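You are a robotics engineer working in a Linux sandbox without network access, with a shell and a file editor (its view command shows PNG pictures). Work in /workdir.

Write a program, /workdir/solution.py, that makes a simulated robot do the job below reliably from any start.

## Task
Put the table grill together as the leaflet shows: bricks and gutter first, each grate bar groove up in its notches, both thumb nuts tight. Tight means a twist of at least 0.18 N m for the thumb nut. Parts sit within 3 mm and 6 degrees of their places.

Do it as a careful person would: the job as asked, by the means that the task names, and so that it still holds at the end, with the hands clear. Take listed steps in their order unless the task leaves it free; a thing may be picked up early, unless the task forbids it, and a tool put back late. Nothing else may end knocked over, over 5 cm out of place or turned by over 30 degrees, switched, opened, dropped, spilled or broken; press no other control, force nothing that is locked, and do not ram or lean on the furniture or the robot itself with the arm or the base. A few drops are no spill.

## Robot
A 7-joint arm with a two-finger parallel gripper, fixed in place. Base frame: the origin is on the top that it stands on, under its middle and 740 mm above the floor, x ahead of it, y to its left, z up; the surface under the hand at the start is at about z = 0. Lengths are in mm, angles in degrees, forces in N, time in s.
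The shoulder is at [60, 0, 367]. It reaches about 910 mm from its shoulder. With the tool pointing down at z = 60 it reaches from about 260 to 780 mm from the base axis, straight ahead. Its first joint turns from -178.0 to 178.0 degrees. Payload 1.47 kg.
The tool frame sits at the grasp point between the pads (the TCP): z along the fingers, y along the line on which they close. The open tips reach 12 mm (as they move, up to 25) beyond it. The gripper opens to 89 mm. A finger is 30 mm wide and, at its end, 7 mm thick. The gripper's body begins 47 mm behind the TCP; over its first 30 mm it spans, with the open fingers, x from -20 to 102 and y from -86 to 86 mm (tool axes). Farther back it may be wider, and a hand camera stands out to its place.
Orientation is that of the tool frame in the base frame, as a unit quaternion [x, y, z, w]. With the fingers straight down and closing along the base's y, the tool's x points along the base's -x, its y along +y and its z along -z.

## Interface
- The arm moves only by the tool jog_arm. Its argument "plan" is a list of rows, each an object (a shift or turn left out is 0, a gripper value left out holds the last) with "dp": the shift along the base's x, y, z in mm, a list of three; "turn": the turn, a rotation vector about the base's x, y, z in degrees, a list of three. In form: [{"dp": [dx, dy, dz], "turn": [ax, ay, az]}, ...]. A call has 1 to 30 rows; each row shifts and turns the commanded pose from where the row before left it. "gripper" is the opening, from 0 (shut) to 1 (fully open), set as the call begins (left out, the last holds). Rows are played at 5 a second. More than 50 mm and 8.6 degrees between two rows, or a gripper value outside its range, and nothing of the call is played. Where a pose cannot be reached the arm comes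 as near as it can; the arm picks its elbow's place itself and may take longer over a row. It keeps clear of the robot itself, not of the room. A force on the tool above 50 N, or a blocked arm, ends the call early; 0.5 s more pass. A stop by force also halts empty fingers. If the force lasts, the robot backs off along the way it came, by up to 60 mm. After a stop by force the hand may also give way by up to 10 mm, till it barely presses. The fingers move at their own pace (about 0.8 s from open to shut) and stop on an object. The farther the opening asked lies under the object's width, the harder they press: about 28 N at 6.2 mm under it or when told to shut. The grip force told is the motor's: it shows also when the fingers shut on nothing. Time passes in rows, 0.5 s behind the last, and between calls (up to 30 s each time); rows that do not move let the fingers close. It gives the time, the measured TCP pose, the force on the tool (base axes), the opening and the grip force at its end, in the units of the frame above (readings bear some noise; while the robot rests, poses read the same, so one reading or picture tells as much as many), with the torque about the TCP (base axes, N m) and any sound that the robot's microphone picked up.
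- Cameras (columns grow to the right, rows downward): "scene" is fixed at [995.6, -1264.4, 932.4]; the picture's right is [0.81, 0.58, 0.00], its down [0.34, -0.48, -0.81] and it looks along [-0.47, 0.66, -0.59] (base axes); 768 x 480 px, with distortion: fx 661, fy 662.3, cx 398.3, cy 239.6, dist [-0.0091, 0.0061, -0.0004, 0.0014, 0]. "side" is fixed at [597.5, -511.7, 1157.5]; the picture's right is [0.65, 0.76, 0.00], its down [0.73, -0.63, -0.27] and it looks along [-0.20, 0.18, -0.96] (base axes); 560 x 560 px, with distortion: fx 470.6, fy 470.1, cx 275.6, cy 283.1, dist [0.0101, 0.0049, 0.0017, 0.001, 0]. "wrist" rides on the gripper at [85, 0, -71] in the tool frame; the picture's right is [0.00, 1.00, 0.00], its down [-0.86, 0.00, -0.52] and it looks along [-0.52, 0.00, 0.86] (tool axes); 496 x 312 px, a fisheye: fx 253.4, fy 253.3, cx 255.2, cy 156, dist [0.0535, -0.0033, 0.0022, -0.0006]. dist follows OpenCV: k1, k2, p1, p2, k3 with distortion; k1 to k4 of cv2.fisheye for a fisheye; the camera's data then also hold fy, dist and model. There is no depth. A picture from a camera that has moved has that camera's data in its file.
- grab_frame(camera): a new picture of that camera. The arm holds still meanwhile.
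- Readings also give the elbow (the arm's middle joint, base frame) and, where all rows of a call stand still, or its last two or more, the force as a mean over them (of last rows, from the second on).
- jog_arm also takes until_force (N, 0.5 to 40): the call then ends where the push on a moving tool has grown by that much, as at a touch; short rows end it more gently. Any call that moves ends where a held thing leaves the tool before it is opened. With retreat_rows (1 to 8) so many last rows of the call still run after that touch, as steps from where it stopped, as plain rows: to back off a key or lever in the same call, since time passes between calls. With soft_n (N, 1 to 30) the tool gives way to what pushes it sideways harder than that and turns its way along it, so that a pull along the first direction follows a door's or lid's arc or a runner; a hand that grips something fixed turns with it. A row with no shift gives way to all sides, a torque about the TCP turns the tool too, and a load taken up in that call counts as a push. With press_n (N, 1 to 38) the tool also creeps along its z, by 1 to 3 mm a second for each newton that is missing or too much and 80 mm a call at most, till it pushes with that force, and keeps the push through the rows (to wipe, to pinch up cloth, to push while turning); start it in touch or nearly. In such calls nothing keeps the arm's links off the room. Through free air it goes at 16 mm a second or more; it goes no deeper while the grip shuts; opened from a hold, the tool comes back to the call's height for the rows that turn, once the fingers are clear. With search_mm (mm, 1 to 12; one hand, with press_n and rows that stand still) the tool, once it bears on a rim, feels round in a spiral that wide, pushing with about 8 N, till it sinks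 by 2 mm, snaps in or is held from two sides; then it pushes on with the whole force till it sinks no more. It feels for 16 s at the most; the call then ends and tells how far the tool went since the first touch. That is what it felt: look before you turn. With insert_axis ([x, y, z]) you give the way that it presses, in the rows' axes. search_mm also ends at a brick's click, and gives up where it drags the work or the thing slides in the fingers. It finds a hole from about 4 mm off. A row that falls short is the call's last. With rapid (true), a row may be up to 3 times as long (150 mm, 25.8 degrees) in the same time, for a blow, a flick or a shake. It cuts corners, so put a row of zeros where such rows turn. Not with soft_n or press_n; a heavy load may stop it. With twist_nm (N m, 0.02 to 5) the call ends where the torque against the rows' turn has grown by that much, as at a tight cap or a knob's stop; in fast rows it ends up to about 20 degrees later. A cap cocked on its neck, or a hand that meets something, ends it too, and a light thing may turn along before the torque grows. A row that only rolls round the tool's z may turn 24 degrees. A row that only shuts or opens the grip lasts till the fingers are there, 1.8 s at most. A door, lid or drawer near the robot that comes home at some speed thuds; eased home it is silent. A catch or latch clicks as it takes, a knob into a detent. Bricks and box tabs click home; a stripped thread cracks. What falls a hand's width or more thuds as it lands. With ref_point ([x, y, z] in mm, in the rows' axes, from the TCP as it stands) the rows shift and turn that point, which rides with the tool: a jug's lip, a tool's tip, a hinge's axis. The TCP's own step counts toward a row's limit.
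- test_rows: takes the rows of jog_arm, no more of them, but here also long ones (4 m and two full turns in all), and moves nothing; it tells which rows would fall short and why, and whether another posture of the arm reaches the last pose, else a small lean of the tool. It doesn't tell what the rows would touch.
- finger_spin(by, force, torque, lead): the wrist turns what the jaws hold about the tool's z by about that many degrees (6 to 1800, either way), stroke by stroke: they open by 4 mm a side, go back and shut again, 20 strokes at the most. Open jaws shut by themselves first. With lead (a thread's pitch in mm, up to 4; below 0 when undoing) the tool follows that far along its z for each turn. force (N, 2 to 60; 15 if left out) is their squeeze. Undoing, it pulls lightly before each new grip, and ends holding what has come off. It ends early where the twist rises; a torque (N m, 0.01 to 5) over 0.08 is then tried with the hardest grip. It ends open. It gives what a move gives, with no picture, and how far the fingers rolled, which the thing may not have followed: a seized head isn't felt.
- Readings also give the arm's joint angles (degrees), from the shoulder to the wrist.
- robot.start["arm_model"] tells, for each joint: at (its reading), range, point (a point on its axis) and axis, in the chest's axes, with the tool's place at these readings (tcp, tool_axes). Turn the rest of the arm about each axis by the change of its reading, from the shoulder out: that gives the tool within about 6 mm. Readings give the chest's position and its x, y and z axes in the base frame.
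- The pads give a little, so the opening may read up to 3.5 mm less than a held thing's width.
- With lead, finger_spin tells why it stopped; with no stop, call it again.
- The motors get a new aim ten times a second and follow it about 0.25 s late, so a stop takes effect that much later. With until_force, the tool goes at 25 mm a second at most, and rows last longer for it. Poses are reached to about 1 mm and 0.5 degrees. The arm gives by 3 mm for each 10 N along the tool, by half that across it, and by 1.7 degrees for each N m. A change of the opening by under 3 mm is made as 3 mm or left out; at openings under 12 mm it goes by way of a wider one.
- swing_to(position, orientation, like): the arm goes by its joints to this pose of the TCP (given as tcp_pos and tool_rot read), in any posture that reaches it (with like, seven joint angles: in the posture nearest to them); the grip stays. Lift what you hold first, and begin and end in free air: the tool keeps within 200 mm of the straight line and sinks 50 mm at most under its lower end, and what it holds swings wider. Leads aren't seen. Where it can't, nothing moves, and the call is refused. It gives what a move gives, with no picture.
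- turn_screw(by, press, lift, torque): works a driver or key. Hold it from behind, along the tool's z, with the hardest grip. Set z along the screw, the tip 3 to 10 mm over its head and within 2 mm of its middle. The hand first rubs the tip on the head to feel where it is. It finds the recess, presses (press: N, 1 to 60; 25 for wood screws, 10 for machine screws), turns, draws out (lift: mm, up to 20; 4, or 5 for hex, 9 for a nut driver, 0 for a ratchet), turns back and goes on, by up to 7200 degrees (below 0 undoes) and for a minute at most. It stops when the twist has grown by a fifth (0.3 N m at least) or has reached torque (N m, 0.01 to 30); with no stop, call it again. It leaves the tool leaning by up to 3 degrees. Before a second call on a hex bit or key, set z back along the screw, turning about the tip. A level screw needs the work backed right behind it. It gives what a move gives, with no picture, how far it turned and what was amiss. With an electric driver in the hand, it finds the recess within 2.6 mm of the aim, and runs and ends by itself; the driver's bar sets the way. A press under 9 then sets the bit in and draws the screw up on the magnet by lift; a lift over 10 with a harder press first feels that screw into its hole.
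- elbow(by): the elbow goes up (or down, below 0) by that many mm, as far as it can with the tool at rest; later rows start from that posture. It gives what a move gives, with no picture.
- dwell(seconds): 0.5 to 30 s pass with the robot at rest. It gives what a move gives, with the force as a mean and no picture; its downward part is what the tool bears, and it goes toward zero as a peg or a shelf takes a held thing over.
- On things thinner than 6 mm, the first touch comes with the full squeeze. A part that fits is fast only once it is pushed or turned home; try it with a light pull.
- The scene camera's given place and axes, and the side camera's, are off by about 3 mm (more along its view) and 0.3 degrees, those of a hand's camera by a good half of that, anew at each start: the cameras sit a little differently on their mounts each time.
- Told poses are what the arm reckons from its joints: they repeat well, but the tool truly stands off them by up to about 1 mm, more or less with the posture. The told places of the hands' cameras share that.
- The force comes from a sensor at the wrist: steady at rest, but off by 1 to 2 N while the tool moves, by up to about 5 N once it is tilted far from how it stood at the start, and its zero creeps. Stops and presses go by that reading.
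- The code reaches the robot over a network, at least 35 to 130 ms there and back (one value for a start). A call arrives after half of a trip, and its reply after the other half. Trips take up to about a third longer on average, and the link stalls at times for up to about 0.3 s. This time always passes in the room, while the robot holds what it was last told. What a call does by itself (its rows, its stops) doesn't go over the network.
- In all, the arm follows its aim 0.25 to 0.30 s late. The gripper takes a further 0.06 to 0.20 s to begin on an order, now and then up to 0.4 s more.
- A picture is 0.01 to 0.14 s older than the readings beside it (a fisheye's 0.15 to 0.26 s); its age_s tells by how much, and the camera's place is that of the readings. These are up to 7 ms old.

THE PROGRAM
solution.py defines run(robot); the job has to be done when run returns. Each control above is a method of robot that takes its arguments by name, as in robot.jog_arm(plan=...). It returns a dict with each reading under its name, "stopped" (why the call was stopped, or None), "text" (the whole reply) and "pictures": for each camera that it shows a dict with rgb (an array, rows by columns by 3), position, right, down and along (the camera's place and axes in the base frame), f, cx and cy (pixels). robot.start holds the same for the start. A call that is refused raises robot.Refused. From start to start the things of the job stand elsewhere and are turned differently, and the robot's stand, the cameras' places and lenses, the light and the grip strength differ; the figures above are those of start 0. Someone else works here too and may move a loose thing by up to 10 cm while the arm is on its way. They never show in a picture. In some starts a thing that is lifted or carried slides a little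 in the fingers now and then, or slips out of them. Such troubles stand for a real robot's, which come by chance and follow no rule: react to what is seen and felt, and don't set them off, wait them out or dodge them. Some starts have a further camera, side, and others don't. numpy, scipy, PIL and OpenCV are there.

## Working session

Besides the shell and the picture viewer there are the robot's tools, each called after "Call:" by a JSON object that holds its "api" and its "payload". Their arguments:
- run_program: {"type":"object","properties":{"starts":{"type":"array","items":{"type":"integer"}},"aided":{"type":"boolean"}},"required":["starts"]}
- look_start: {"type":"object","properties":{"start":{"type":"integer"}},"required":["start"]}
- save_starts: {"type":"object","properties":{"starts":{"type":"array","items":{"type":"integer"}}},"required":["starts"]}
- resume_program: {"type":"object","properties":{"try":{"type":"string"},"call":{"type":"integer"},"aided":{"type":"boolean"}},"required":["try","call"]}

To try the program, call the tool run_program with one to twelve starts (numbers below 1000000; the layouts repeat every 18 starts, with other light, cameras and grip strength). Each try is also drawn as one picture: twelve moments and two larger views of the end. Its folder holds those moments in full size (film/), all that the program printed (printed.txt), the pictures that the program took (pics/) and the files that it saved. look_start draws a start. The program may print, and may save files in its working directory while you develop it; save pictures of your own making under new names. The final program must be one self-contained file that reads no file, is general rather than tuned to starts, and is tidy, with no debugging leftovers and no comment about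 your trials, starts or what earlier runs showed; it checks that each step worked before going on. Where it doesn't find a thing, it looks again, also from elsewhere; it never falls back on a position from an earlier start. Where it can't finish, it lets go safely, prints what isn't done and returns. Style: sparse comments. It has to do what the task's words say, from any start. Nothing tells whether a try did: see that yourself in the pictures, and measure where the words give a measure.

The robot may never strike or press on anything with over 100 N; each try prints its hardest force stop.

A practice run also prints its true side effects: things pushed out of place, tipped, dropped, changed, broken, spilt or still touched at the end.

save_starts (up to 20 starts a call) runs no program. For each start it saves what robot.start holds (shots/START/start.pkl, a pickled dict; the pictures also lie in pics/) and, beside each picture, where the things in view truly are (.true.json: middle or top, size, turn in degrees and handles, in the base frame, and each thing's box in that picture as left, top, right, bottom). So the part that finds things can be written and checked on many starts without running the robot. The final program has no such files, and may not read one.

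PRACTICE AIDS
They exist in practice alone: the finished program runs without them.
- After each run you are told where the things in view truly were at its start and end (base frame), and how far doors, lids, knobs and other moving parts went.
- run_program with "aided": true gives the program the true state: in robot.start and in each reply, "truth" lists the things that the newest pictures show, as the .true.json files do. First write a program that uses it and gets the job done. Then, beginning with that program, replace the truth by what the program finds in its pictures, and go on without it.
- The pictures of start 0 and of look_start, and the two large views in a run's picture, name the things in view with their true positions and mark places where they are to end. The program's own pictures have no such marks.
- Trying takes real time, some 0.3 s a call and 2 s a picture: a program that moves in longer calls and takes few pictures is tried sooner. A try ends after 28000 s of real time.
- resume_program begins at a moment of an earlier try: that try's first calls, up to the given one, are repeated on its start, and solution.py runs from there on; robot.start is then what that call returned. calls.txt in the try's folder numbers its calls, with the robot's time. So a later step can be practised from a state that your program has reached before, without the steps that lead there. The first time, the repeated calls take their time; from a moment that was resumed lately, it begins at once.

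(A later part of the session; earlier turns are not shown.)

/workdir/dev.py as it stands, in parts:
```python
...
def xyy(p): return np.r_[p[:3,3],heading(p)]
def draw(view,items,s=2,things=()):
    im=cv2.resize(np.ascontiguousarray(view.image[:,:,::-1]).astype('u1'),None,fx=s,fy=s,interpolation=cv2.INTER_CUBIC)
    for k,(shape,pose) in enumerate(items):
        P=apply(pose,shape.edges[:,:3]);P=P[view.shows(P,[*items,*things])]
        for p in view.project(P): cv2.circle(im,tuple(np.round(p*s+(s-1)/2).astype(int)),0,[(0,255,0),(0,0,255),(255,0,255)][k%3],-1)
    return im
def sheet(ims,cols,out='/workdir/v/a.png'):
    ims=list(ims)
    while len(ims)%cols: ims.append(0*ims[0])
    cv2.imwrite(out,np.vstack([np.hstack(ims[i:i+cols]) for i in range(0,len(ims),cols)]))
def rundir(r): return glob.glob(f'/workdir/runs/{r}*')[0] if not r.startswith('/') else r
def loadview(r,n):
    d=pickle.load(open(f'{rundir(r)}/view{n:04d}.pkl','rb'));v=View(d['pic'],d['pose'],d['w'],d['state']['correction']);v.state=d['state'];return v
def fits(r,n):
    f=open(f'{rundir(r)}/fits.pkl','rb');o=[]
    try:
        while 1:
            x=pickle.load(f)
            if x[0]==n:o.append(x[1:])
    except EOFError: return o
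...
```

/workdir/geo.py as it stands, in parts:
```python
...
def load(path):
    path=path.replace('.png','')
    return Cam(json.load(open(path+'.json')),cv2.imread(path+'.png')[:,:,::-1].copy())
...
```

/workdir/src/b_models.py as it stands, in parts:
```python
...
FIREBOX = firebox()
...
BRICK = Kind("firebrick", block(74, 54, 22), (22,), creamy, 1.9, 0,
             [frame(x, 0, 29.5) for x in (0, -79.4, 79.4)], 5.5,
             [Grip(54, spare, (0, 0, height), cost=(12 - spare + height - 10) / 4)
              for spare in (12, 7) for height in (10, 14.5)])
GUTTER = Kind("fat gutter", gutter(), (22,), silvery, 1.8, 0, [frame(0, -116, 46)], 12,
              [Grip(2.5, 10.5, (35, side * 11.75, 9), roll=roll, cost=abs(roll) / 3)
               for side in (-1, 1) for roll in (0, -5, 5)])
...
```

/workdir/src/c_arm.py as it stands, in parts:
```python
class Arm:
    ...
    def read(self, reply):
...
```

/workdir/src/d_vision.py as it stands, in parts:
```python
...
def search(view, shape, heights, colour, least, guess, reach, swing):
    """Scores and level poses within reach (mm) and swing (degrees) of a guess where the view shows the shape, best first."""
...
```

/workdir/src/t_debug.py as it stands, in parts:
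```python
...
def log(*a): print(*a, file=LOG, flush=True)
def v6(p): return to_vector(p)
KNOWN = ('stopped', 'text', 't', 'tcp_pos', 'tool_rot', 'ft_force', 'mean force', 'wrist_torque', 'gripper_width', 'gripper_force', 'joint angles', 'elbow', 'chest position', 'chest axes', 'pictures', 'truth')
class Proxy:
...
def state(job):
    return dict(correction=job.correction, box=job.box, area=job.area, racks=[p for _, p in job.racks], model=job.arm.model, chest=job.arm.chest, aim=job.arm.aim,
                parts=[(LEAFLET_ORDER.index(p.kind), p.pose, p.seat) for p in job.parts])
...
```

```bash
cd /workdir; cat > sm.py <<'E'
import sys,re,glob
# compact table: one line per insertion attempt
for d in sorted(glob.glob(f'/workdir/runs/{sys.argv[1]}*'),key=lambda x:int(x.split('start')[1])):
    L=open(d+'/log.txt').read().split('\n');out=[];n=0
    for l in L:
        if 'until_force\': 3' in l: n+=1
        if l.startswith('DONE'): out.append(l.split()[2 if l.split()[2]!='call' else 1][:3]+(f'x{n}' if n>1 else ''));n=0
    snd=[l.split()[0]+l[l.find('sound'):][:30] for l in L if 'sound' in l]
    print(d.split('/')[-1],' '.join(out),'| open',n,snd,[l for l in L if l.startswith('PREP')][0].split(']')[1])
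E
python sm.py 020; tail -32 runs/020_start7/log.txt | head -18 | cut -c1-200;  tail -26 runs/020_start12/log.txt | head -12 | cut -c1-200
```

```text
020_start1 fir fir firx3 gut | open 0 []  [0, 1, 0, 0, 1, 0, 0
020_start2 firx2 fir fir gutx4 rai rai bar bar bar bar bar bar bar bar shix3 han | open 0 []  [0, 0, 0, 0, 0, 0, 0
020_start3 fir fir fir gutx2 | open 6 []  [0, 0, 0, 0, 0, 0, 0
020_start4 fir fir fir gutx6 rai raix3 bar bar bar bar bar bar bar bar | open 6 []  [0, 0, 0, 0, 0, 0, 0
020_start5 fir fir fir gutx3 raix2 raix2 bar bar bar bar bar bar bar bar shix5 han han nut nut | open 0 []  [0, 0, 0, 0, 0, 0, 0
020_start6 fir fir fir | open 6 []  [0, 0, 0, 0, 0, 0, 0
020_start7  | open 0 []  [0, 0, 0, 0, 0, 0, 0
020_start8 fir fir fir | open 6 []  [0, 0, 0, 0, 0, 0, 0
020_start9 firx2 fir fir gutx2 rai rai bar bar bar bar bar bar bar bar | open 6 []  [0, 0, 0, 0, 0, 0, 0
020_start10 fir fir fir gutx2 rai rai bar bar bar bar | open 6 []  [0, 0, 0, 0, 1, 0, 0
020_start11 fir fir fir gut rai | open 0 []  [0, 0, 0, 0, 0, 0, 0
020_start12  | open 0 []  [0, 0, 0, 0, 0, 0, 0
  refine wind shield share 0.16 change [ 0.06 -0.05 -0.   -0.   -0.   -0.05] at [ 337.59 -138.26    6.  ] -2.77
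  refine wind shield share 0.13 change [-0.73  1.23 -0.   -0.    0.    0.23] at [ 384.91 -279.63    6.  ] -9.24
  slide -0.25
  refine wind shield share 0.13 change [ 0.11  0.18 -0.   -0.   -0.   -0.04] at [ 384.81 -279.42    6.  ] -9.28
PREPARED call 30 [ 1.25  0.79  1.46 -0.05 -0.08  0.15] [0, 0, 0, 0, 0, 0, 0]
  plan firebrick grip 1 take psi -178 give psi -89
    #31 t=59.5 jog_arm 1 {'gripper': 0.7432432432432433} p=[348.0, -82.7, 220.2] w=66.0/0.0 F=[0.7, 0.7, -0.4] M=[-0.1, 0.08, -0.01]  joints allow a turn about the tool's z of=[240.0, -200.0]
    #32 t=63.4 swing_to 0 {} p=[473.6, -454.2, 166.4] w=66.0/0.1 F=[0.3, 0.3, -0.6] M=[-0.03, 0.05, 0.0] 
    #33 t=64.4 jog_arm 2 {} p=[473.7, -453.7, 166.3] w=66.0/0.0 F=[0.2, 0.5, -0.2] M=[-0.06, 0.03, 0.0]  joints allow a turn about the tool's z of=[70.0, -340.0]
  LOOK 34 aim error [ 0.02 -0.32 -0.27  0.11  0.   -0.12]
  search firebrick [1.88]
  refine firebrick share 1.00 change [-0.39  0.28 -0.   -0.    0.   -0.5 ] at [ 474.08 -453.64   -0.  ] -178.54
    #35 t=66.3 jog_arm 5 {} p=[474.0, -454.1, 66.4] w=66.0/0.0 F=[0.3, 0.5, -0.2] M=[-0.06, 0.05, 0.01]  joints allow a turn about the tool's z of=[70.0, -340.0]
    #36 t=68.9 jog_arm 10 {'until_force': 5} p=[474.2, -453.8, 36.4] w=66.0/0.1 F=[0.3, 0.3, -0.1] M=[-0.03, 0.04, 0.0]  joints allow a turn about the tool's z of=[70.0, -340.0]
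    #37 t=70.5 jog_arm 3 {'gripper': 0.0} p=[474.3, -453.9, 36.4] w=54.0/20.5 F=[0.2, 0.3, 0.5] M=[0.05, 0.06, 0.01]  joints allow a turn about the tool's z of=[70.0, -340.0]
    #38 t=71.8 jog_arm 3 {} p=[474.4, -453.8, 60.8] w=50.0/1.7 F=[0.0, 0.6, -0.2] M=[-0.07, 0.0, 0.0]  joints allow a turn about the tool's z of=[70.0, -340.0]
    #39 t=72.2 jog_arm 5 {} p=[474.4, -453.8, 60.7] w=22.0/1.9 F=[0.2, 0.5, 0.0] M=[-0.06, 0.02, -0.01] stopped in row 1: the held thing left the too joints allow a turn about the tool's z of=[70.0, -
    #40 t=74.9 swing_to 0 {} p=[269.4, -312.5, 167.0] w=0.0/15.9 F=[0.7, 0.2, -0.5] M=[-0.02, 0.09, 0.0] 
    #25 t=48.0 jog_arm 1 {'gripper': 0.7432432432432433} p=[326.1, -648.6, 209.2] w=66.1/0.0 F=[-0.1, -0.6, 0.1] M=[0.09, -0.02, 0.01]  joints allow a turn about the tool's z of=[170.0, -230.0]
    #26 t=50.8 swing_to 0 {} p=[467.1, -519.1, 166.5] w=66.1/0.1 F=[0.0, 0.0, 0.4] M=[-0.01, 0.01, 0.0] 
    #27 t=51.8 jog_arm 2 {} p=[467.0, -519.0, 166.4] w=66.1/0.0 F=[0.1, -0.1, 0.3] M=[0.0, 0.03, 0.0]  joints allow a turn about the tool's z of=[50.0, -330.0]
  LOOK 28 aim error [-0.33 -0.31 -0.17  0.12  0.23  0.09]
  search firebrick [1.87]
  refine firebrick share 1.00 change [-0.21 -0.19 -0.    0.   -0.    0.01] at [ 467.55 -518.52   -0.  ] 177.05
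    #29 t=53.7 jog_arm 5 {} p=[467.2, -518.2, 66.2] w=66.1/0.0 F=[0.1, -0.2, 0.0] M=[0.03, 0.02, 0.01]  joints allow a turn about the tool's z of=[60.0, -330.0]
    #30 t=56.3 jog_arm 10 {'until_force': 5} p=[467.7, -518.6, 36.2] w=66.1/0.1 F=[0.3, -0.2, 0.5] M=[0.02, 0.04, 0.01]  joints allow a turn about the tool's z of=[60.0, -330.0]
    #31 t=57.9 jog_arm 3 {'gripper': 0.0} p=[467.6, -518.6, 36.3] w=54.0/27.9 F=[0.3, -0.5, 0.4] M=[0.0, -0.02, 0.0]  joints allow a turn about the tool's z of=[60.0, -330.0]
    #32 t=59.3 jog_arm 3 {} p=[467.7, -518.2, 60.2] w=54.0/28.3 F=[0.2, -0.2, -1.0] M=[0.05, 0.05, 0.0]  joints allow a turn about the tool's z of=[60.0, -330.0]
    #33 t=60.1 jog_arm 5 {} p=[467.6, -518.0, 60.3] w=0.0/5.2 F=[0.3, -0.3, 0.4] M=[0.05, 0.06, 0.0] stopped in row 1: the held thing left the too joints allow a turn about the tool's z of=[60.0, -330
    #34 t=63.1 swing_to 0 {} p=[245.7, -364.0, 166.9] w=0.0/22.3 F=[0.0, 0.0, 0.0] M=[0.0, 0.0, 0.01] 
```

```bash
cd /workdir && sed -i "s/KNOWN = ('stopped',/KNOWN = (\"joints allow a turn about the tool's z of\", 'stopped',/" src/t_debug.py && cat > seg.py <<'E'
import sys,re,glob
# seg.py run_start kindword [index]: the insertion part of the log for one part
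L=open(glob.glob(f'/workdir/runs/{sys.argv[1]}')[0]+'/log.txt').read().split('\n');segs=[[]]
for l in L:
    if l.startswith('PREP'): segs=[[]];continue
    segs[-1].append(l)
    if l.startswith('DONE'): segs.append([])
segs=[s for s in segs if any(l.startswith('  plan') and sys.argv[2] in l for l in s)]
for i in [int(x) for x in sys.argv[3:]] or range(len(segs)):
    for l in segs[i]:
        l=re.sub(r" joints allow.*","",l)
        if l.startswith('    #') and not("until_force': 3" in l or "0.0}" in l or 'stopped' in l or 'search' in l or 'spin' in l or 'sound' in l): continue
        if l.startswith('  File') or l.startswith('    ') and not l.startswith('    #') or 'aim error' in l and 0: continue
        l=re.sub(r"t=\S+ jog_arm \d+ ","",l);l=re.sub(r"aim error.*","",l);l=re.sub(r"stopped in row \d+: the force on.*","STOP",l)
        print(re.sub(r' +',' ',l)[:150],end='\n' if 'LOOK' not in l else '')
E
python seg.py 020_start6 gutter | head -40;  python seg.py 020_start8 gutter | head -20
```

```text
 plan fat gutter grip 3 take psi 6 give psi -92
 LOOK 82  search fat gutter [1.26]
 refine fat gutter share 0.88 change [-1.12 -0.11 -0. 0. -0. 0.3 ] at [266.36 87.24 -0. ] 6.14
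 slide 0.25
 refine fat gutter share 0.88 change [-0.24 -0. -0. 0. -0. 0. ] at [266.37 87.24 -0. ] 6.14
 #85 {'gripper': 0.0} p=[299.7, 102.9, 33.5] w=2.7/25.2 F=[-0.3, -0.5, 0.3] M=[0.08, -0.16, 0.0] 
 LOOK 90  TRUE in hand fat gutter [-34.83 11.99 22.6 ] yaw -1 tilt 0
 refine fat gutter share 0.99 change [-0.14 0.08 0.34 -0.01 -0.67 0.27] at [ 357.33 -317.32 130.12] -91.73
 refine box share 0.62 change [ 0.43 -2.05 -0. -0. 0. -0.39] at [ 243.36 -314.5 -0.01] 88.03
 #92 {'until_force': 3} p=[370.1, -354.5, 91.6] w=2.7/25.2 F=[-0.1, 0.0, -0.4] M=[-0.06, -0.02, 0.0] STOP
 LOOK 96  TRUE in hand fat gutter [-34.9 12.02 22.54] yaw -0 tilt 1
 refine fat gutter share 0.95 change [ 0.08 0.14 0.53 -0.02 -0.81 0.27] at [ 359.31 -318.64 129.96] -92.05
 refine box share 0.63 change [-0.41 -1.05 -0. -0. 0. 0.32] at [ 244.4 -314.95 -0.01] 88.35
 #98 {'until_force': 3} p=[371.2, -354.2, 91.4] w=2.7/24.9 F=[0.0, 0.0, -0.3] M=[-0.05, -0.01, 0.0] STOP
 LOOK 102  TRUE in hand fat gutter [-34.93 10.96 21.58] yaw 0 tilt 1
 refine fat gutter share 0.94 change [ 0.15 0.19 0.84 -0.02 -0.97 0.21] at [ 360.13 -318.71 129.78] -91.51
 refine box share 0.66 change [ 0.17 0.26 0. -0. -0. -0.02] at [ 244.14 -314.78 -0.01] 88.34
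 #104 {'until_force': 3} p=[370.4, -352.9, 91.5] w=2.7/25.2 F=[0.0, 0.4, 0.3] M=[-0.11, -0.02, 0.01] STOP
 LOOK 108  TRUE in hand fat gutter [-35.26 11.43 21.74] yaw 0 tilt 0
 refine fat gutter share 0.97 change [ 0.3 0.17 0.56 -0.03 -1.49 0.29] at [ 359.7 -317.85 130.55] -91.59
 refine box share 0.64 change [-0.26 0.1 -0. -0. 0. 0.07] at [ 244.04 -315.03 -0.01] 88.41
 #110 {'until_force': 3} p=[372.2, -354.6, 91.4] w=2.7/25.0 F=[0.1, 0.1, 0.4] M=[-0.1, 0.01, 0.01] STOP
 LOOK 114  TRUE in hand fat gutter [-34.54 11.24 21.19] yaw 0 tilt 0
 refine fat gutter share 0.97 change [ 0.57 0.28 0.54 -0.07 -1.71 0.27] at [ 360.38 -318.33 130.16] -91.56
 refine box share 0.67 change [ 0.11 -0.31 -0. -0. 0. 0.09] at [ 244.35 -314.93 -0.01] 88.50
 #116 {'until_force': 3} p=[372.3, -352.7, 91.3] w=2.7/25.5 F=[-0.2, 0.2, 0.4] M=[-0.15, -0.02, -0.01] STOP
 LOOK 120  TRUE in hand fat gutter [-35.17 11.45 21.58] yaw 0 tilt 0
 refine fat gutter share 0.96 change [ 0.55 0.08 0.98 0.03 -1.74 0.24] at [ 360.83 -318.04 129.12] -91.37
 refine box share 0.63 change [ 0.03 -0.86 -0. 0. 0. 0.13] at [ 245.21 -314.92 -0.01] 88.62
 #122 {'until_force': 3} p=[371.9, -353.3, 91.3] w=2.7/25.0 F=[-0.2, 0.4, 0.3] M=[-0.13, -0.01, -0.01] STOP
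Traceback (most recent call last):
<run_path>.Trouble: the fat gutter does not go into its seat


 plan fat gutter grip 3 take psi -0 give psi -93
 LOOK 82  search fat gutter [1.27]
 refine fat gutter share 0.98 change [-0.3 -0.12 0. -0. -0. 0.04] at [337.28 101.06 0. ] -0.27
 slide 0.25
 refine fat gutter share 0.98 change [-0.27 -0. 0. -0. -0. 0. ] at [337.26 101.06 0. ] -0.27
 #85 {'gripper': 0.0} p=[372.6, 112.9, 33.6] w=2.9/20.7 F=[0.2, -0.4, 0.1] M=[0.08, 0.0, 0.01] 
 LOOK 90  TRUE in hand fat gutter [-36.68 11.68 24.7 ] yaw -0 tilt 2
 refine fat gutter share 0.82 change [ 0.49 -0.13 0.4 0.07 0.3 0.3 ] at [ 352.17 -324.28 129.55] -93.21
 refine box share 0.47 change [-0.14 -2.17 -0. 0. 0. -0.2 ] at [ 238.41 -317.08 -0.05] 86.74
 #92 {'until_force': 3} p=[363.9, -358.8, 92.2] w=2.9/20.1 F=[0.4, -0.2, 0.7] M=[0.12, 0.07, 0.01] STOP
 LOOK 96  TRUE in hand fat gutter [-36.44 12. 23.04] yaw -0 tilt 0
 refine fat gutter share 0.91 change [ 0.83 -0.04 1.02 0.08 -0.1 0.04] at [ 354.27 -324.17 129.5 ] -92.96
 refine box share 0.50 change [ 0.22 -0.93 -0. -0. 0. 0.33] at [ 239.36 -316.91 -0.05] 87.07
 #98 {'until_force': 3} p=[365.2, -358.1, 92.2] w=2.9/20.3 F=[0.3, -0.5, -0.2] M=[-0.07, 0.02, 0.01] STOP
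 LOOK 102  TRUE in hand fat gutter [-36.27 11.04 23.43] yaw 0 tilt 0
 refine fat gutter share 0.91 change [ 1.19 0.03 1.05 0.06 -0.45 0.07] at [ 355.24 -323.2 130.1 ] -93.07
 refine box share 0.55 change [ 0.11 -0.21 -0. -0. 0. -0.05] at [ 239.58 -316.81 -0.05] 87.02
 #104 {'until_force': 3} p=[364.9, -356.9, 92.3] w=2.9/20.4 F=[0.3, -0.3, 0.0] M=[-0.13, 0.05, 0.0] STOP
 LOOK 108  TRUE in hand fat gutter [-36.79 12.02 22.81] yaw -0 tilt 1
 refine fat gutter share 0.94 change [ 1.14 -0.05 1.08 0.09 -0.7 0.02] at [ 355.21 -322.67 129.62] -92.93
```

```bash
cd /workdir && cat > t.py <<'E'
exec(open('dev.py').read().split("if __name__")[0])
ims=[]
for r,n in (('020_start6',90),('020_start8',90)):
    v=loadview(r,n);s0=pickle.load(open(sorted(glob.glob(rundir(r)+'/state*'))[0],'rb'));F=fits(r,n)
    print(xyy(s0['box']),[xyy(p) for k,p,q in sum([fits(r,m) for m in range(n+1)],[]) if k=='box'][-8:])
    v.image=255*(v.image/255)**0.6
    im=draw(v,[(FIREBOX,s0['box'])],3,[(GUTTER.shape,F[0][2])]+[(BRICK.shape,p) for k,p,q in v.state['parts'] if k==0]);ims.append(im)
sheet(ims,1)
E
python t.py
```

```text
[ 241.42 -315.24   -0.01   88.39] [array([ 241.42, -315.24,   -0.01,   88.39]), array([ 241.42, -315.24,   -0.01,   88.39]), array([ 241.42, -315.24,   -0.01,   88.39]), array([ 241.42, -315.24,   -0.01,   88.39]), array([ 241.42, -315.24,   -0.01,   88.39]), array([ 241.07, -314.98,   -0.01,   88.42]), array([ 241.63, -315.31,   -0.01,   88.41]), array([ 241.3 , -314.88,   -0.01,   88.42])]
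[ 236.42 -316.76   -0.05   87.08] [array([ 236.42, -316.76,   -0.05,   87.08]), array([ 236.42, -316.76,   -0.05,   87.08]), array([ 236.42, -316.76,   -0.05,   87.08]), array([ 236.42, -316.76,   -0.05,   87.08]), array([ 236.42, -316.76,   -0.05,   87.08]), array([ 236.63, -316.17,   -0.05,   86.95]), array([ 236.36, -316.4 ,   -0.05,   87.13]), array([ 236.26, -316.82,   -0.05,   86.95])]
```

View /workdir/v/a.png

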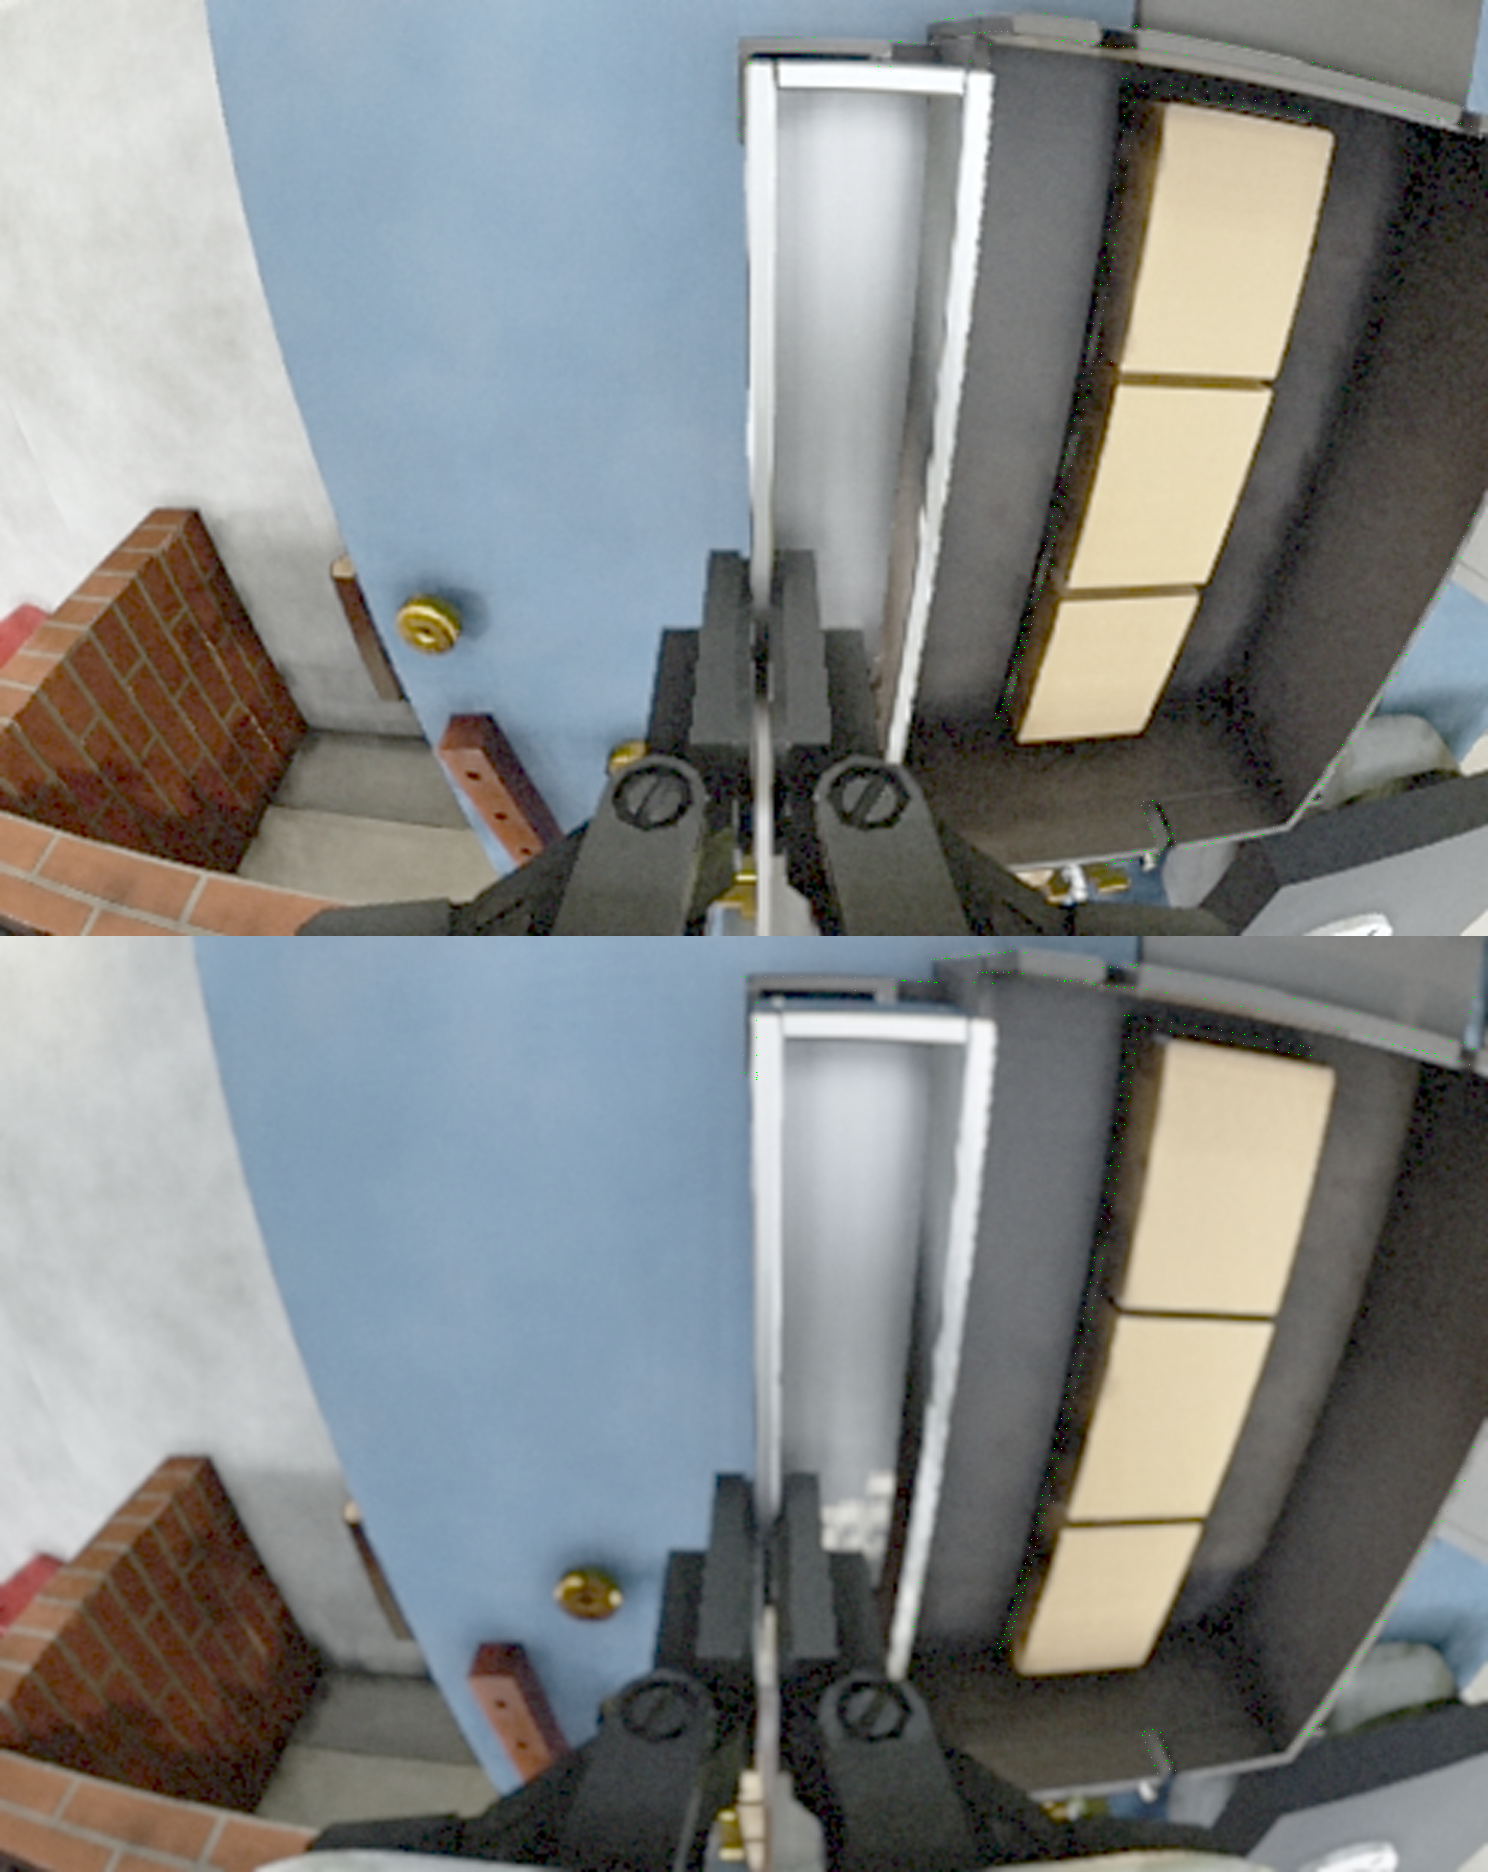

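```bash
cd /workdir && python seg.py 020_start3 rail | head -22;  python seg.py 020_start9 shield | head -30; python seg.py 020_start10 bar 4 | head -22
```

```text
 plan notched rail grip 0 take psi -91 give psi 176
 LOOK 119  search notched rail [0.76 0.55 0.48 0.39 0.35 0.34 0.32 0.31]
 refine notched rail share 0.68 change [ 0.16 -2.21 0. -0. 0. 0.05] at [ 287.21 -111.1 6. ] 178.73
 refine notched rail share 0.58 change [ 0.05 -2.32 0. -0. 0. 0.04] at [ 287.32 -116.99 6. ] 178.71
 refine notched rail share 0.38 change [ 1.22 -0.5 0. -0. 0. -0.47] at [ 286.06 -124.93 6. ] -175.13
 refine notched rail share 0.30 change [-1.2 0.53 0. -0. 0. -0.4 ] at [ 318.42 -130.03 6. ] 170.28
 refine notched rail share 0.30 change [-1.67 -0.98 -0. 0. -0. 1.15] at [ 289.13 -130.66 6. ] 170.49
 refine notched rail share 0.29 change [ 0.91 0.21 -0. -0. 0. 0.17] at [288.43 -81.61 6. ] -174.49
 refine notched rail share 0.15 change [ 3.87 -0.76 0. -0. 0. -0.04] at [ 253.51 -134.29 6. ] 175.96
 refine notched rail share 0.43 change [ 0.47 1.3 0. -0. -0. 0.47] at [ 256.73 -108.56 6. ] 175.14
 #122 {'gripper': 0.0} p=[287.3, -111.4, 45.8] w=72.3/28.5 F=[-0.5, 0.4, 0.7] M=[-0.11, 0.16, 0.02] 
 LOOK 127  TRUE in hand notched rail [-0.94 0.22 25.2 ] yaw -0 tilt 0
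 refine notched rail share 0.88 change [-0.61 0.09 0.54 0.23 -1.51 0.09] at [ 289.71 -361.36 130.26] 86.01
 refine box share 0.77 change [-1.62 -0.04 0. -0. 0. -0.02] at [ 223.51 -357.74 0.02] 86.04
 #129 {'until_force': 3} p=[287.5, -362.6, 117.7] w=72.3/27.4 F=[-0.4, 0.2, -2.1] M=[-0.03, -0.09, -0.03] STOP
 LOOK 133  TRUE in hand notched rail [-1.07 -0.35 25.08] yaw -0 tilt 1
 refine notched rail share 0.73 change [-0.35 -0.03 -0.02 0.3 1.33 0.21] at [ 286. -361.71 130.74] 86.13
 refine box share 0.76 change [ 1.75 0.15 -0. -0. 0. -0.07] at [ 223.48 -355.99 0.01] 85.97
 #135 {'until_force': 3} p=[288.2, -360.7, 125.5] w=72.3/28.2 F=[-0.6, 0.5, -1.8] M=[-0.1, -0.08, -0.01] STOP
 LOOK 139  TRUE in hand notched rail [-1.17 0.34 25.54] yaw -0 tilt 2
 refine notched rail share 0.84 change [-0.61 -0.14 0.49 0.25 -1.97 0.09] at [ 291.1 -360.69 129.67] 86.23
 refine box share 0.80 change [-0.28 0.03 0. -0. 0. -0.07] at [ 223.43 -356.27 0.02] 85.91
 plan wind shield grip 0 take psi 2 give psi -91
 LOOK 292  search wind shield [1.39]
 refine wind shield share 0.64 change [ 0.01 -0.72 -0. 0. -0. 0.72] at [305.65 32.32 6. ] 3.12
 slide 0.00
 refine wind shield share 0.62 change [-0.03 0.08 -0. -0. -0. 0.13] at [305.62 32.39 6. ] 3.25
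 #295 {'gripper': 0.0} p=[335.9, 34.3, 100.5] w=8.0/20.2 F=[0.0, -0.2, -0.1] M=[0.03, -0.06, -0.04] 
 LOOK 300  TRUE in hand wind shield [-29.4 -0.21 50.8 ] yaw -0 tilt 0
 refine wind shield share 0.84 change [-0.18 0.38 0.2 -0.16 -0.44 0.22] at [ 158.16 -285.49 129.96] -90.87
 refine box share 0.77 change [-0.24 -0.32 -0. -0. 0. 0.01] at [ 246.48 -287.57 -0. ] 89.35
 #302 {'until_force': 3} p=[159.2, -317.1, 193.4] w=8.0/20.9 F=[-0.2, 0.1, -1.8] M=[-0.07, -0.02, -0.01] STOP
 LOOK 306  TRUE in hand wind shield [-29.63 0.13 50.45] yaw 0 tilt 1
 refine wind shield share 0.82 change [-0.31 0.35 0.24 -0.06 -0.43 0.26] at [ 158.94 -285.98 129.56] -90.43
 refine box share 0.74 change [ 0.2 -0.17 -0. 0. 0. -0.01] at [ 246.65 -287.38 -0. ] 89.34
 #308 {'until_force': 3} p=[159.6, -316.6, 193.2] w=8.0/20.9 F=[-0.2, -0.2, -2.1] M=[-0.02, -0.04, 0.0] STOP
 LOOK 312  TRUE in hand wind shield [-29.88 0.28 50.97] yaw -0 tilt 1
 refine wind shield share 0.69 change [-0.53 0.35 0.23 -0.11 -0.42 0.23] at [ 159.01 -286.15 130.08] -90.88
 refine box share 0.75 change [ 0.13 -0.39 -0. 0. 0. 0.01] at [ 247.04 -287.25 -0. ] 89.36
 #314 {'until_force': 3} p=[159.3, -315.6, 193.0] w=8.0/20.5 F=[-0.1, 0.1, -2.2] M=[-0.07, -0.03, 0.0] STOP
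 LOOK 318  TRUE in hand wind shield [-29.41 0.38 50.68] yaw 0 tilt 1
 refine wind shield share 0.83 change [-0.32 0.28 0.09 -0.09 -0.22 0.18] at [ 159.12 -286.92 129.82] -90.58
 refine box share 0.72 change [-0.16 0.6 -0. 0. 0. 0.07] at [ 246.44 -287.4 -0. ] 89.42
 #320 {'until_force': 3} p=[159.6, -317.5, 193.4] w=8.0/20.5 F=[-0.1, -0.1, -2.2] M=[-0.04, -0.02, 0.0] STOP
 LOOK 324  TRUE in hand wind shield [-28.81 0.37 50.48] yaw 0 tilt 1
 refine wind shield share 0.85 change [-0.3 0.27 0.08 -0.09 -0.18 0.17] at [ 159.12 -286.41 129.61] -90.57
 refine box share 0.72 change [ 0.11 -0.31 -0. -0. 0. -0.07] at [ 246.75 -287.29 -0. ] 89.35
 #326 {'until_force': 3} p=[159.8, -315.7, 192.6] w=8.0/20.8 F=[-0.3, -0.2, -2.3] M=[-0.02, -0.05, -0.01] STOP
 LOOK 330  TRUE in hand wind shield [-29.01 0.58 51.08] yaw 0 tilt 1
 refine wind shield share 0.87 change [-0.48 0.24 0.16 -0.08 -0.33 0.18] at [ 159.37 -285.18 130.21] -90.58
 refine box share 0.72 change [ 0.11 0.2 0. -0. 0. 0.07] at [ 246.54 -287.18 -0. ] 89.42
 #332 {'until_force': 3} p=[158.0, -317.5, 192.4] w=8.0/20.9 F=[0.1, -0.1, -2.2] M=[-0.03, -0.03, -0.02] STOP
 plan grate bar grip 0 take psi -95 give psi -1
 LOOK 233  search grate bar [1.02 0.64 0.43]
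 refine grate bar share 0.94 change [-0.01 0.04 0. 0. -0. -0.19] at [ 267.1 -618.41 12. ] -95.68
 slide 0.25
 refine grate bar share 0.95 change [-0.23 -0. 0. 0. -0. 0. ] at [ 267.1 -618.43 12. ] -95.68
 refine grate bar share 0.86 change [ 1.15 -3.93 -0. -0. 0. 3.34] at [ 231. -614.94 12. ] -95.58
 slide 0.25
 refine grate bar share 0.84 change [-0.24 -0.02 -0. -0. 0. 0.03] at [ 230.98 -614.95 12. ] -95.55
 refine grate bar share 0.28 change [ 1.11 0.87 -0. 0. -0. 0.37] at [ 293.96 -621.5 12. ] -88.26
 slide 0.25
 refine grate bar share 0.29 change [-0.22 0.76 0. -0. -0. 0.3 ] at [ 294.72 -621.51 12. ] -87.96
 plan grate bar grip 0 take psi -96 give psi -1
 LOOK 237  search grate bar [1.07 0.6 0.46]
 refine grate bar share 0.96 change [-1.42 0.4 -0. -0. -0. -0.03] at [ 302.85 -621.95 12. ] -95.62
 slide 0.25
 refine grate bar share 0.95 change [-0.24 0. -0. -0. -0. -0. ] at [ 302.85 -621.96 12. ] -95.62
 refine grate bar share 0.81 change [ 0.82 -3.95 -0. -0. 0. 3.34] at [ 270.28 -585.52 12. ] -95.68
 slide -2.50
 refine grate bar share 0.81 change [ 0.01 -0.02 -0. -0. 0. 0. ] at [ 270.51 -583.05 12. ] -95.67
 refine grate bar share 0.36 change [-1.4 -0.55 0. -0. 0. -0.13] at [ 284.21 -621.83 12. ] -107.71
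 slide 1.00
 refine grate bar share 0.32 change [-0.54 -0.17 0. -0. 0. 0. ] at [ 283.91 -622.21 12. ] -107.71
```

```bash
cd /workdir && python seg.py 020_start10 bar 4 | sed -n '23,44p'; grep -B6 -A0 Traceback runs/020_start2/log.txt | cut -c1-170; python dev.py 020_start10 m 237 245 251 257
```

```text
 plan grate bar grip 0 take psi -96 give psi -1
 LOOK 241  search grate bar [1. 0.61]
 refine grate bar share 0.96 change [-0.21 -0.01 -0. 0. -0. -0.02] at [ 302.86 -621.75 12. ] -95.64
 slide 0.25
 refine grate bar share 0.96 change [-0.23 0. -0. 0. -0. -0. ] at [ 302.86 -621.77 12. ] -95.64
 refine grate bar share 0.79 change [ 0. -3.56 0. -0. 0. 1.75] at [ 269.31 -593.5 12. ] -95.59
 slide 4.75
 refine grate bar share 0.79 change [-0.05 0. -0. -0. 0. -0.01] at [ 268.86 -598.18 12. ] -95.59
 #244 {'gripper': 0.0} p=[300.7, -643.4, 45.8] w=16.0/27.9 F=[0.5, 0.3, 0.2] M=[-0.05, 0.07, 0.0] 
 LOOK 249  TRUE in hand grate bar [-22.51 29.85 73.68] yaw 0 tilt 0
 TRUE in hand grate bar [-20.09 0.63 32.8 ] yaw 0 tilt 4
 refine grate bar share 0.92 change [-0.12 0.18 0.33 -0.1 0.64 0.26] at [ 329.36 -277.47 129.63] -1.41
 refine box share 0.77 change [ 0.18 0.26 0. 0. 0. -0. ] at [ 309.37 -291.9 -0.01] 89.06
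 #251 {'until_force': 3} p=[351.7, -277.3, 124.6] w=16.0/27.8 F=[0.6, 0.3, 0.4] M=[-0.05, 0.16, 0.0] STOP
 LOOK 255  TRUE in hand grate bar [-22.6 29.92 73.88] yaw -0 tilt 0
 TRUE in hand grate bar [-21.21 -0.18 31.93] yaw -0 tilt 4
 refine grate bar share 0.92 change [-0.31 0.38 -0.01 -0.22 0.89 0.1 ] at [ 329.41 -277.64 130.01] -0.79
 refine box share 0.79 change [-0.37 -0.46 -0. 0. -0. 0.01] at [ 309.82 -292.28 -0.01] 89.07
 #257 {'until_force': 3} p=[352.3, -277.4, 123.9] w=16.0/28.0 F=[0.8, 0.4, -0.3] M=[-0.08, 0.11, 0.0] STOP
 LOOK 261  TRUE in hand grate bar [-22.38 30.16 73.62] yaw 0 tilt 0
 TRUE in hand grate bar [-20.41 0.04 32.65] yaw 0 tilt 3
 refine grate bar share 0.90 change [-0.23 0.2 -0.01 -0.12 0.77 0.23] at [ 329.62 -277.11 129.8 ] -1.26
  LOOK 364 aim error [-0.2   0.2   0.02  0.    0.    0.  ]
  refine handle share 0.88 change [ 0.52 -0.05  0.34  0.01 -0.77  0.06] at [ 219.78 -471.31   77.06] 174.18
DONE handle call 364 real 621 [ 0.45  0.18  1.1   0.01 -0.71 -0.02]
  plan handle grip 0 take psi -91 give psi 174
    #365 t=540.4 jog_arm 1 {'gripper': 0.42792792792792794} p=[219.5, -471.1, 188.7] w=38.0/0.0 F=[0.0, -0.8, -0.5] M=[0.12, 0.0, -0.02]  joints allow a turn about the to
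    #366 t=542.9 swing_to 0 {} p=[444.4, 55.9, 188.1] w=38.0/0.0 F=[0.2, 0.4, -0.1] M=[-0.04, 0.03, -0.01] the arm was blocked; the commanded pose is no the wrist leant o
Traceback (most recent call last):Traceback (most recent call last):
  File "/workdir/dev.py", line 51, in <module>
    if __name__=='__main__': show(sys.argv[1],[int(x) for x in sys.argv[3:]],2 if sys.argv[2]!='s' else 3,2 if sys.argv[2]!='s' else 1,sys.argv[2]=='m')
                             ~~~~^^^^^^^^^^^^^^^^^^^^^^^^^^^^^^^^^^^^^^^^^^^^^^^^^^^^^^^^^^^^^^^^^^^^^^^^^^^^^^^^^^^^^^^^^^^^^^^^^^^^^^^^^^^^^^^^^^^^^^^
  File "/workdir/dev.py", line 39, in show
    v=loadview(r,n);im=draw(v,[(SH[k],q) for k,p,q in fits(r,n)] if marks else [],s);cv2.putText(im,f'{r} {n}',(4,16),0,0.5,(0,255,255),1);ims.append(im)
  File "/workdir/dev.py", line 27, in loadview
    d=pickle.load(open(f'{rundir(r)}/view{n:04d}.pkl','rb'));v=View(d['pic'],d['pose'],d['w'],d['state']['correction']);v.state=d['state'];return v
                  ~~~~^^^^^^^^^^^^^^^^^^^^^^^^^^^^^^^^^^^^^
FileNotFoundError: [Errno 2] No such file or directory: '/workdir/runs/020_start10/view0245.pkl'
```

View /workdir/v/a.png

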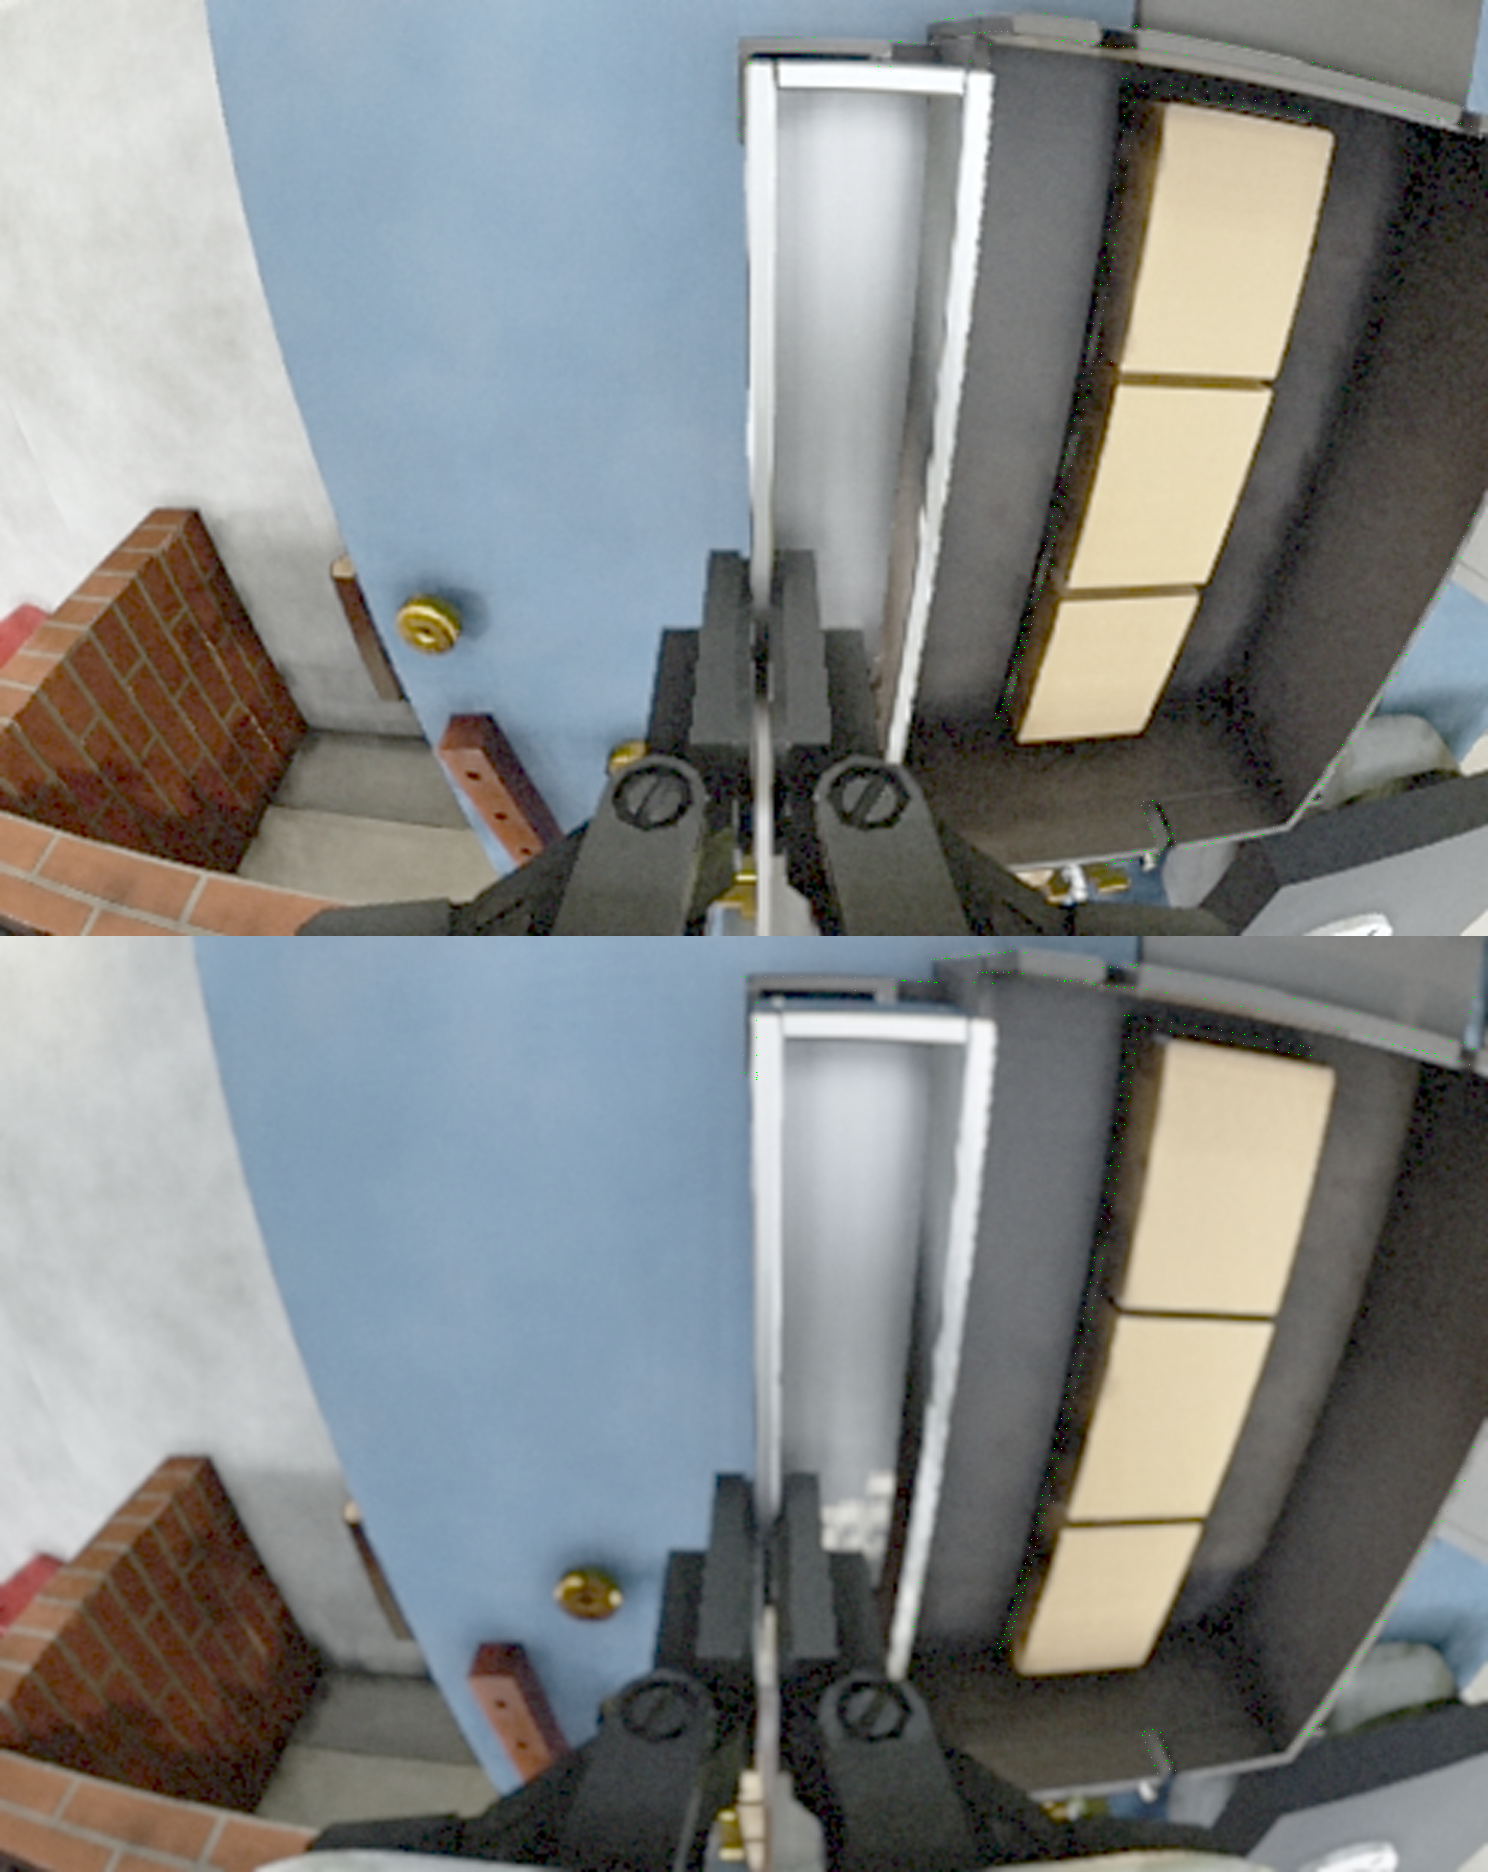

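```bash
cd /workdir && grep -h "TRUE in hand" runs/020*/log.txt | awk '{k=$4$5; print}' >/dev/null; for s in 1 2 3 4 5 6 8 9 10 11; do echo -n "$s: "; grep -A3 "LOOK" runs/020_start$s/log.txt | grep -v '^--' | python -c "
import sys,re
n=0;out=[]
for l in sys.stdin:
    if 'LOOK' in l:n=int(l.split()[1])
    m=re.search(r'hand (\w+ ?\w*) \[(.*)\] yaw (\S+) tilt (\S+)',l)
    if m:
        c=[float(x) for x in m[2].split()];k=m[1].split()[-1]
        nom={'firebrick':(0,None),'gutter':(-35,22.5),'rail':(0,25.5),'bar':(-22,28.3),'shield':(-30,50.8)}[k]
        if abs(c[1])>20 or c[2]>60: continue
        dz=c[2]-nom[1] if nom[1] else c[2]-25.5
        if abs(dz)>1.6 or abs(c[0]-nom[0])>1.8 or int(m[4])>1: out.append(f'{n}:{k[:3]} dx{c[0]-nom[0]:.0f} dz{dz:.0f} t{m[4]}')
print(', '.join(out))"; done; grep "#366" runs/020_start2/log.txt; cat > t.py <<'E'
exec(open('dev.py').read().split("if __name__")[0])
ims=[]
for r,n in (('020_start10',223),('020_start10',249),('020_start10',205)):
    v=loadview(r,n);ims.append(cv2.resize(v.image[:,186:326,::-1].astype('u1'),None,fx=3,fy=3,interpolation=cv2.INTER_CUBIC))
sheet(ims,3)
E
python t.py
```

```text
1: 
2: 184:bar dx18 dz3 t0, 202:bar dx12 dz-1 t0
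3: 139:rai dx-1 dz0 t2, 151:rai dx-1 dz-0 t2
4: 72:fir dx0 dz2 t1, 90:gut dx1 dz0 t5, 96:gut dx1 dz-0 t5, 102:gut dx1 dz-0 t5, 108:gut dx1 dz0 t5, 114:gut dx1 dz-0 t5, 120:gut dx1 dz-1 t5, 186:bar dx20 dz1 t0, 204:bar dx20 dz2 t1, 222:bar dx12 dz-2 t0, 352:shi dx2 dz3 t4, 358:shi dx2 dz3 t3, 364:shi dx2 dz3 t3, 370:shi dx2 dz3 t3, 376:shi dx2 dz3 t4
5: 127:gut dx0 dz-1 t3, 133:gut dx0 dz-2 t3, 157:rai dx-0 dz-0 t2, 199:bar dx20 dz4 t0, 217:bar dx19 dz3 t0
6: 54:fir dx0 dz3 t0
8: 90:gut dx-2 dz2 t2
9: 
10: 165:bar dx11 dz-1 t1, 249:bar dx2 dz4 t4, 255:bar dx1 dz4 t4, 261:bar dx2 dz4 t3, 267:bar dx1 dz4 t3, 273:bar dx1 dz4 t3, 279:bar dx1 dz4 t3
11: 
    #366 t=542.9 swing_to 0 {} p=[444.4, 55.9, 188.1] w=38.0/0.0 F=[0.2, 0.4, -0.1] M=[-0.04, 0.03, -0.01] the arm was blocked; the commanded pose is no the wrist leant on something, up to 18 N= stops so far=1Traceback (most recent call last):
  File "/workdir/t.py", line 4, in <module>
    v=loadview(r,n);ims.append(cv2.resize(v.image[:,186:326,::-1].astype('u1'),None,fx=3,fy=3,interpolation=cv2.INTER_CUBIC))
  File "<string>", line 27, in loadview
FileNotFoundError: [Errno 2] No such file or directory: '/workdir/runs/020_start10/view0205.pkl'
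```

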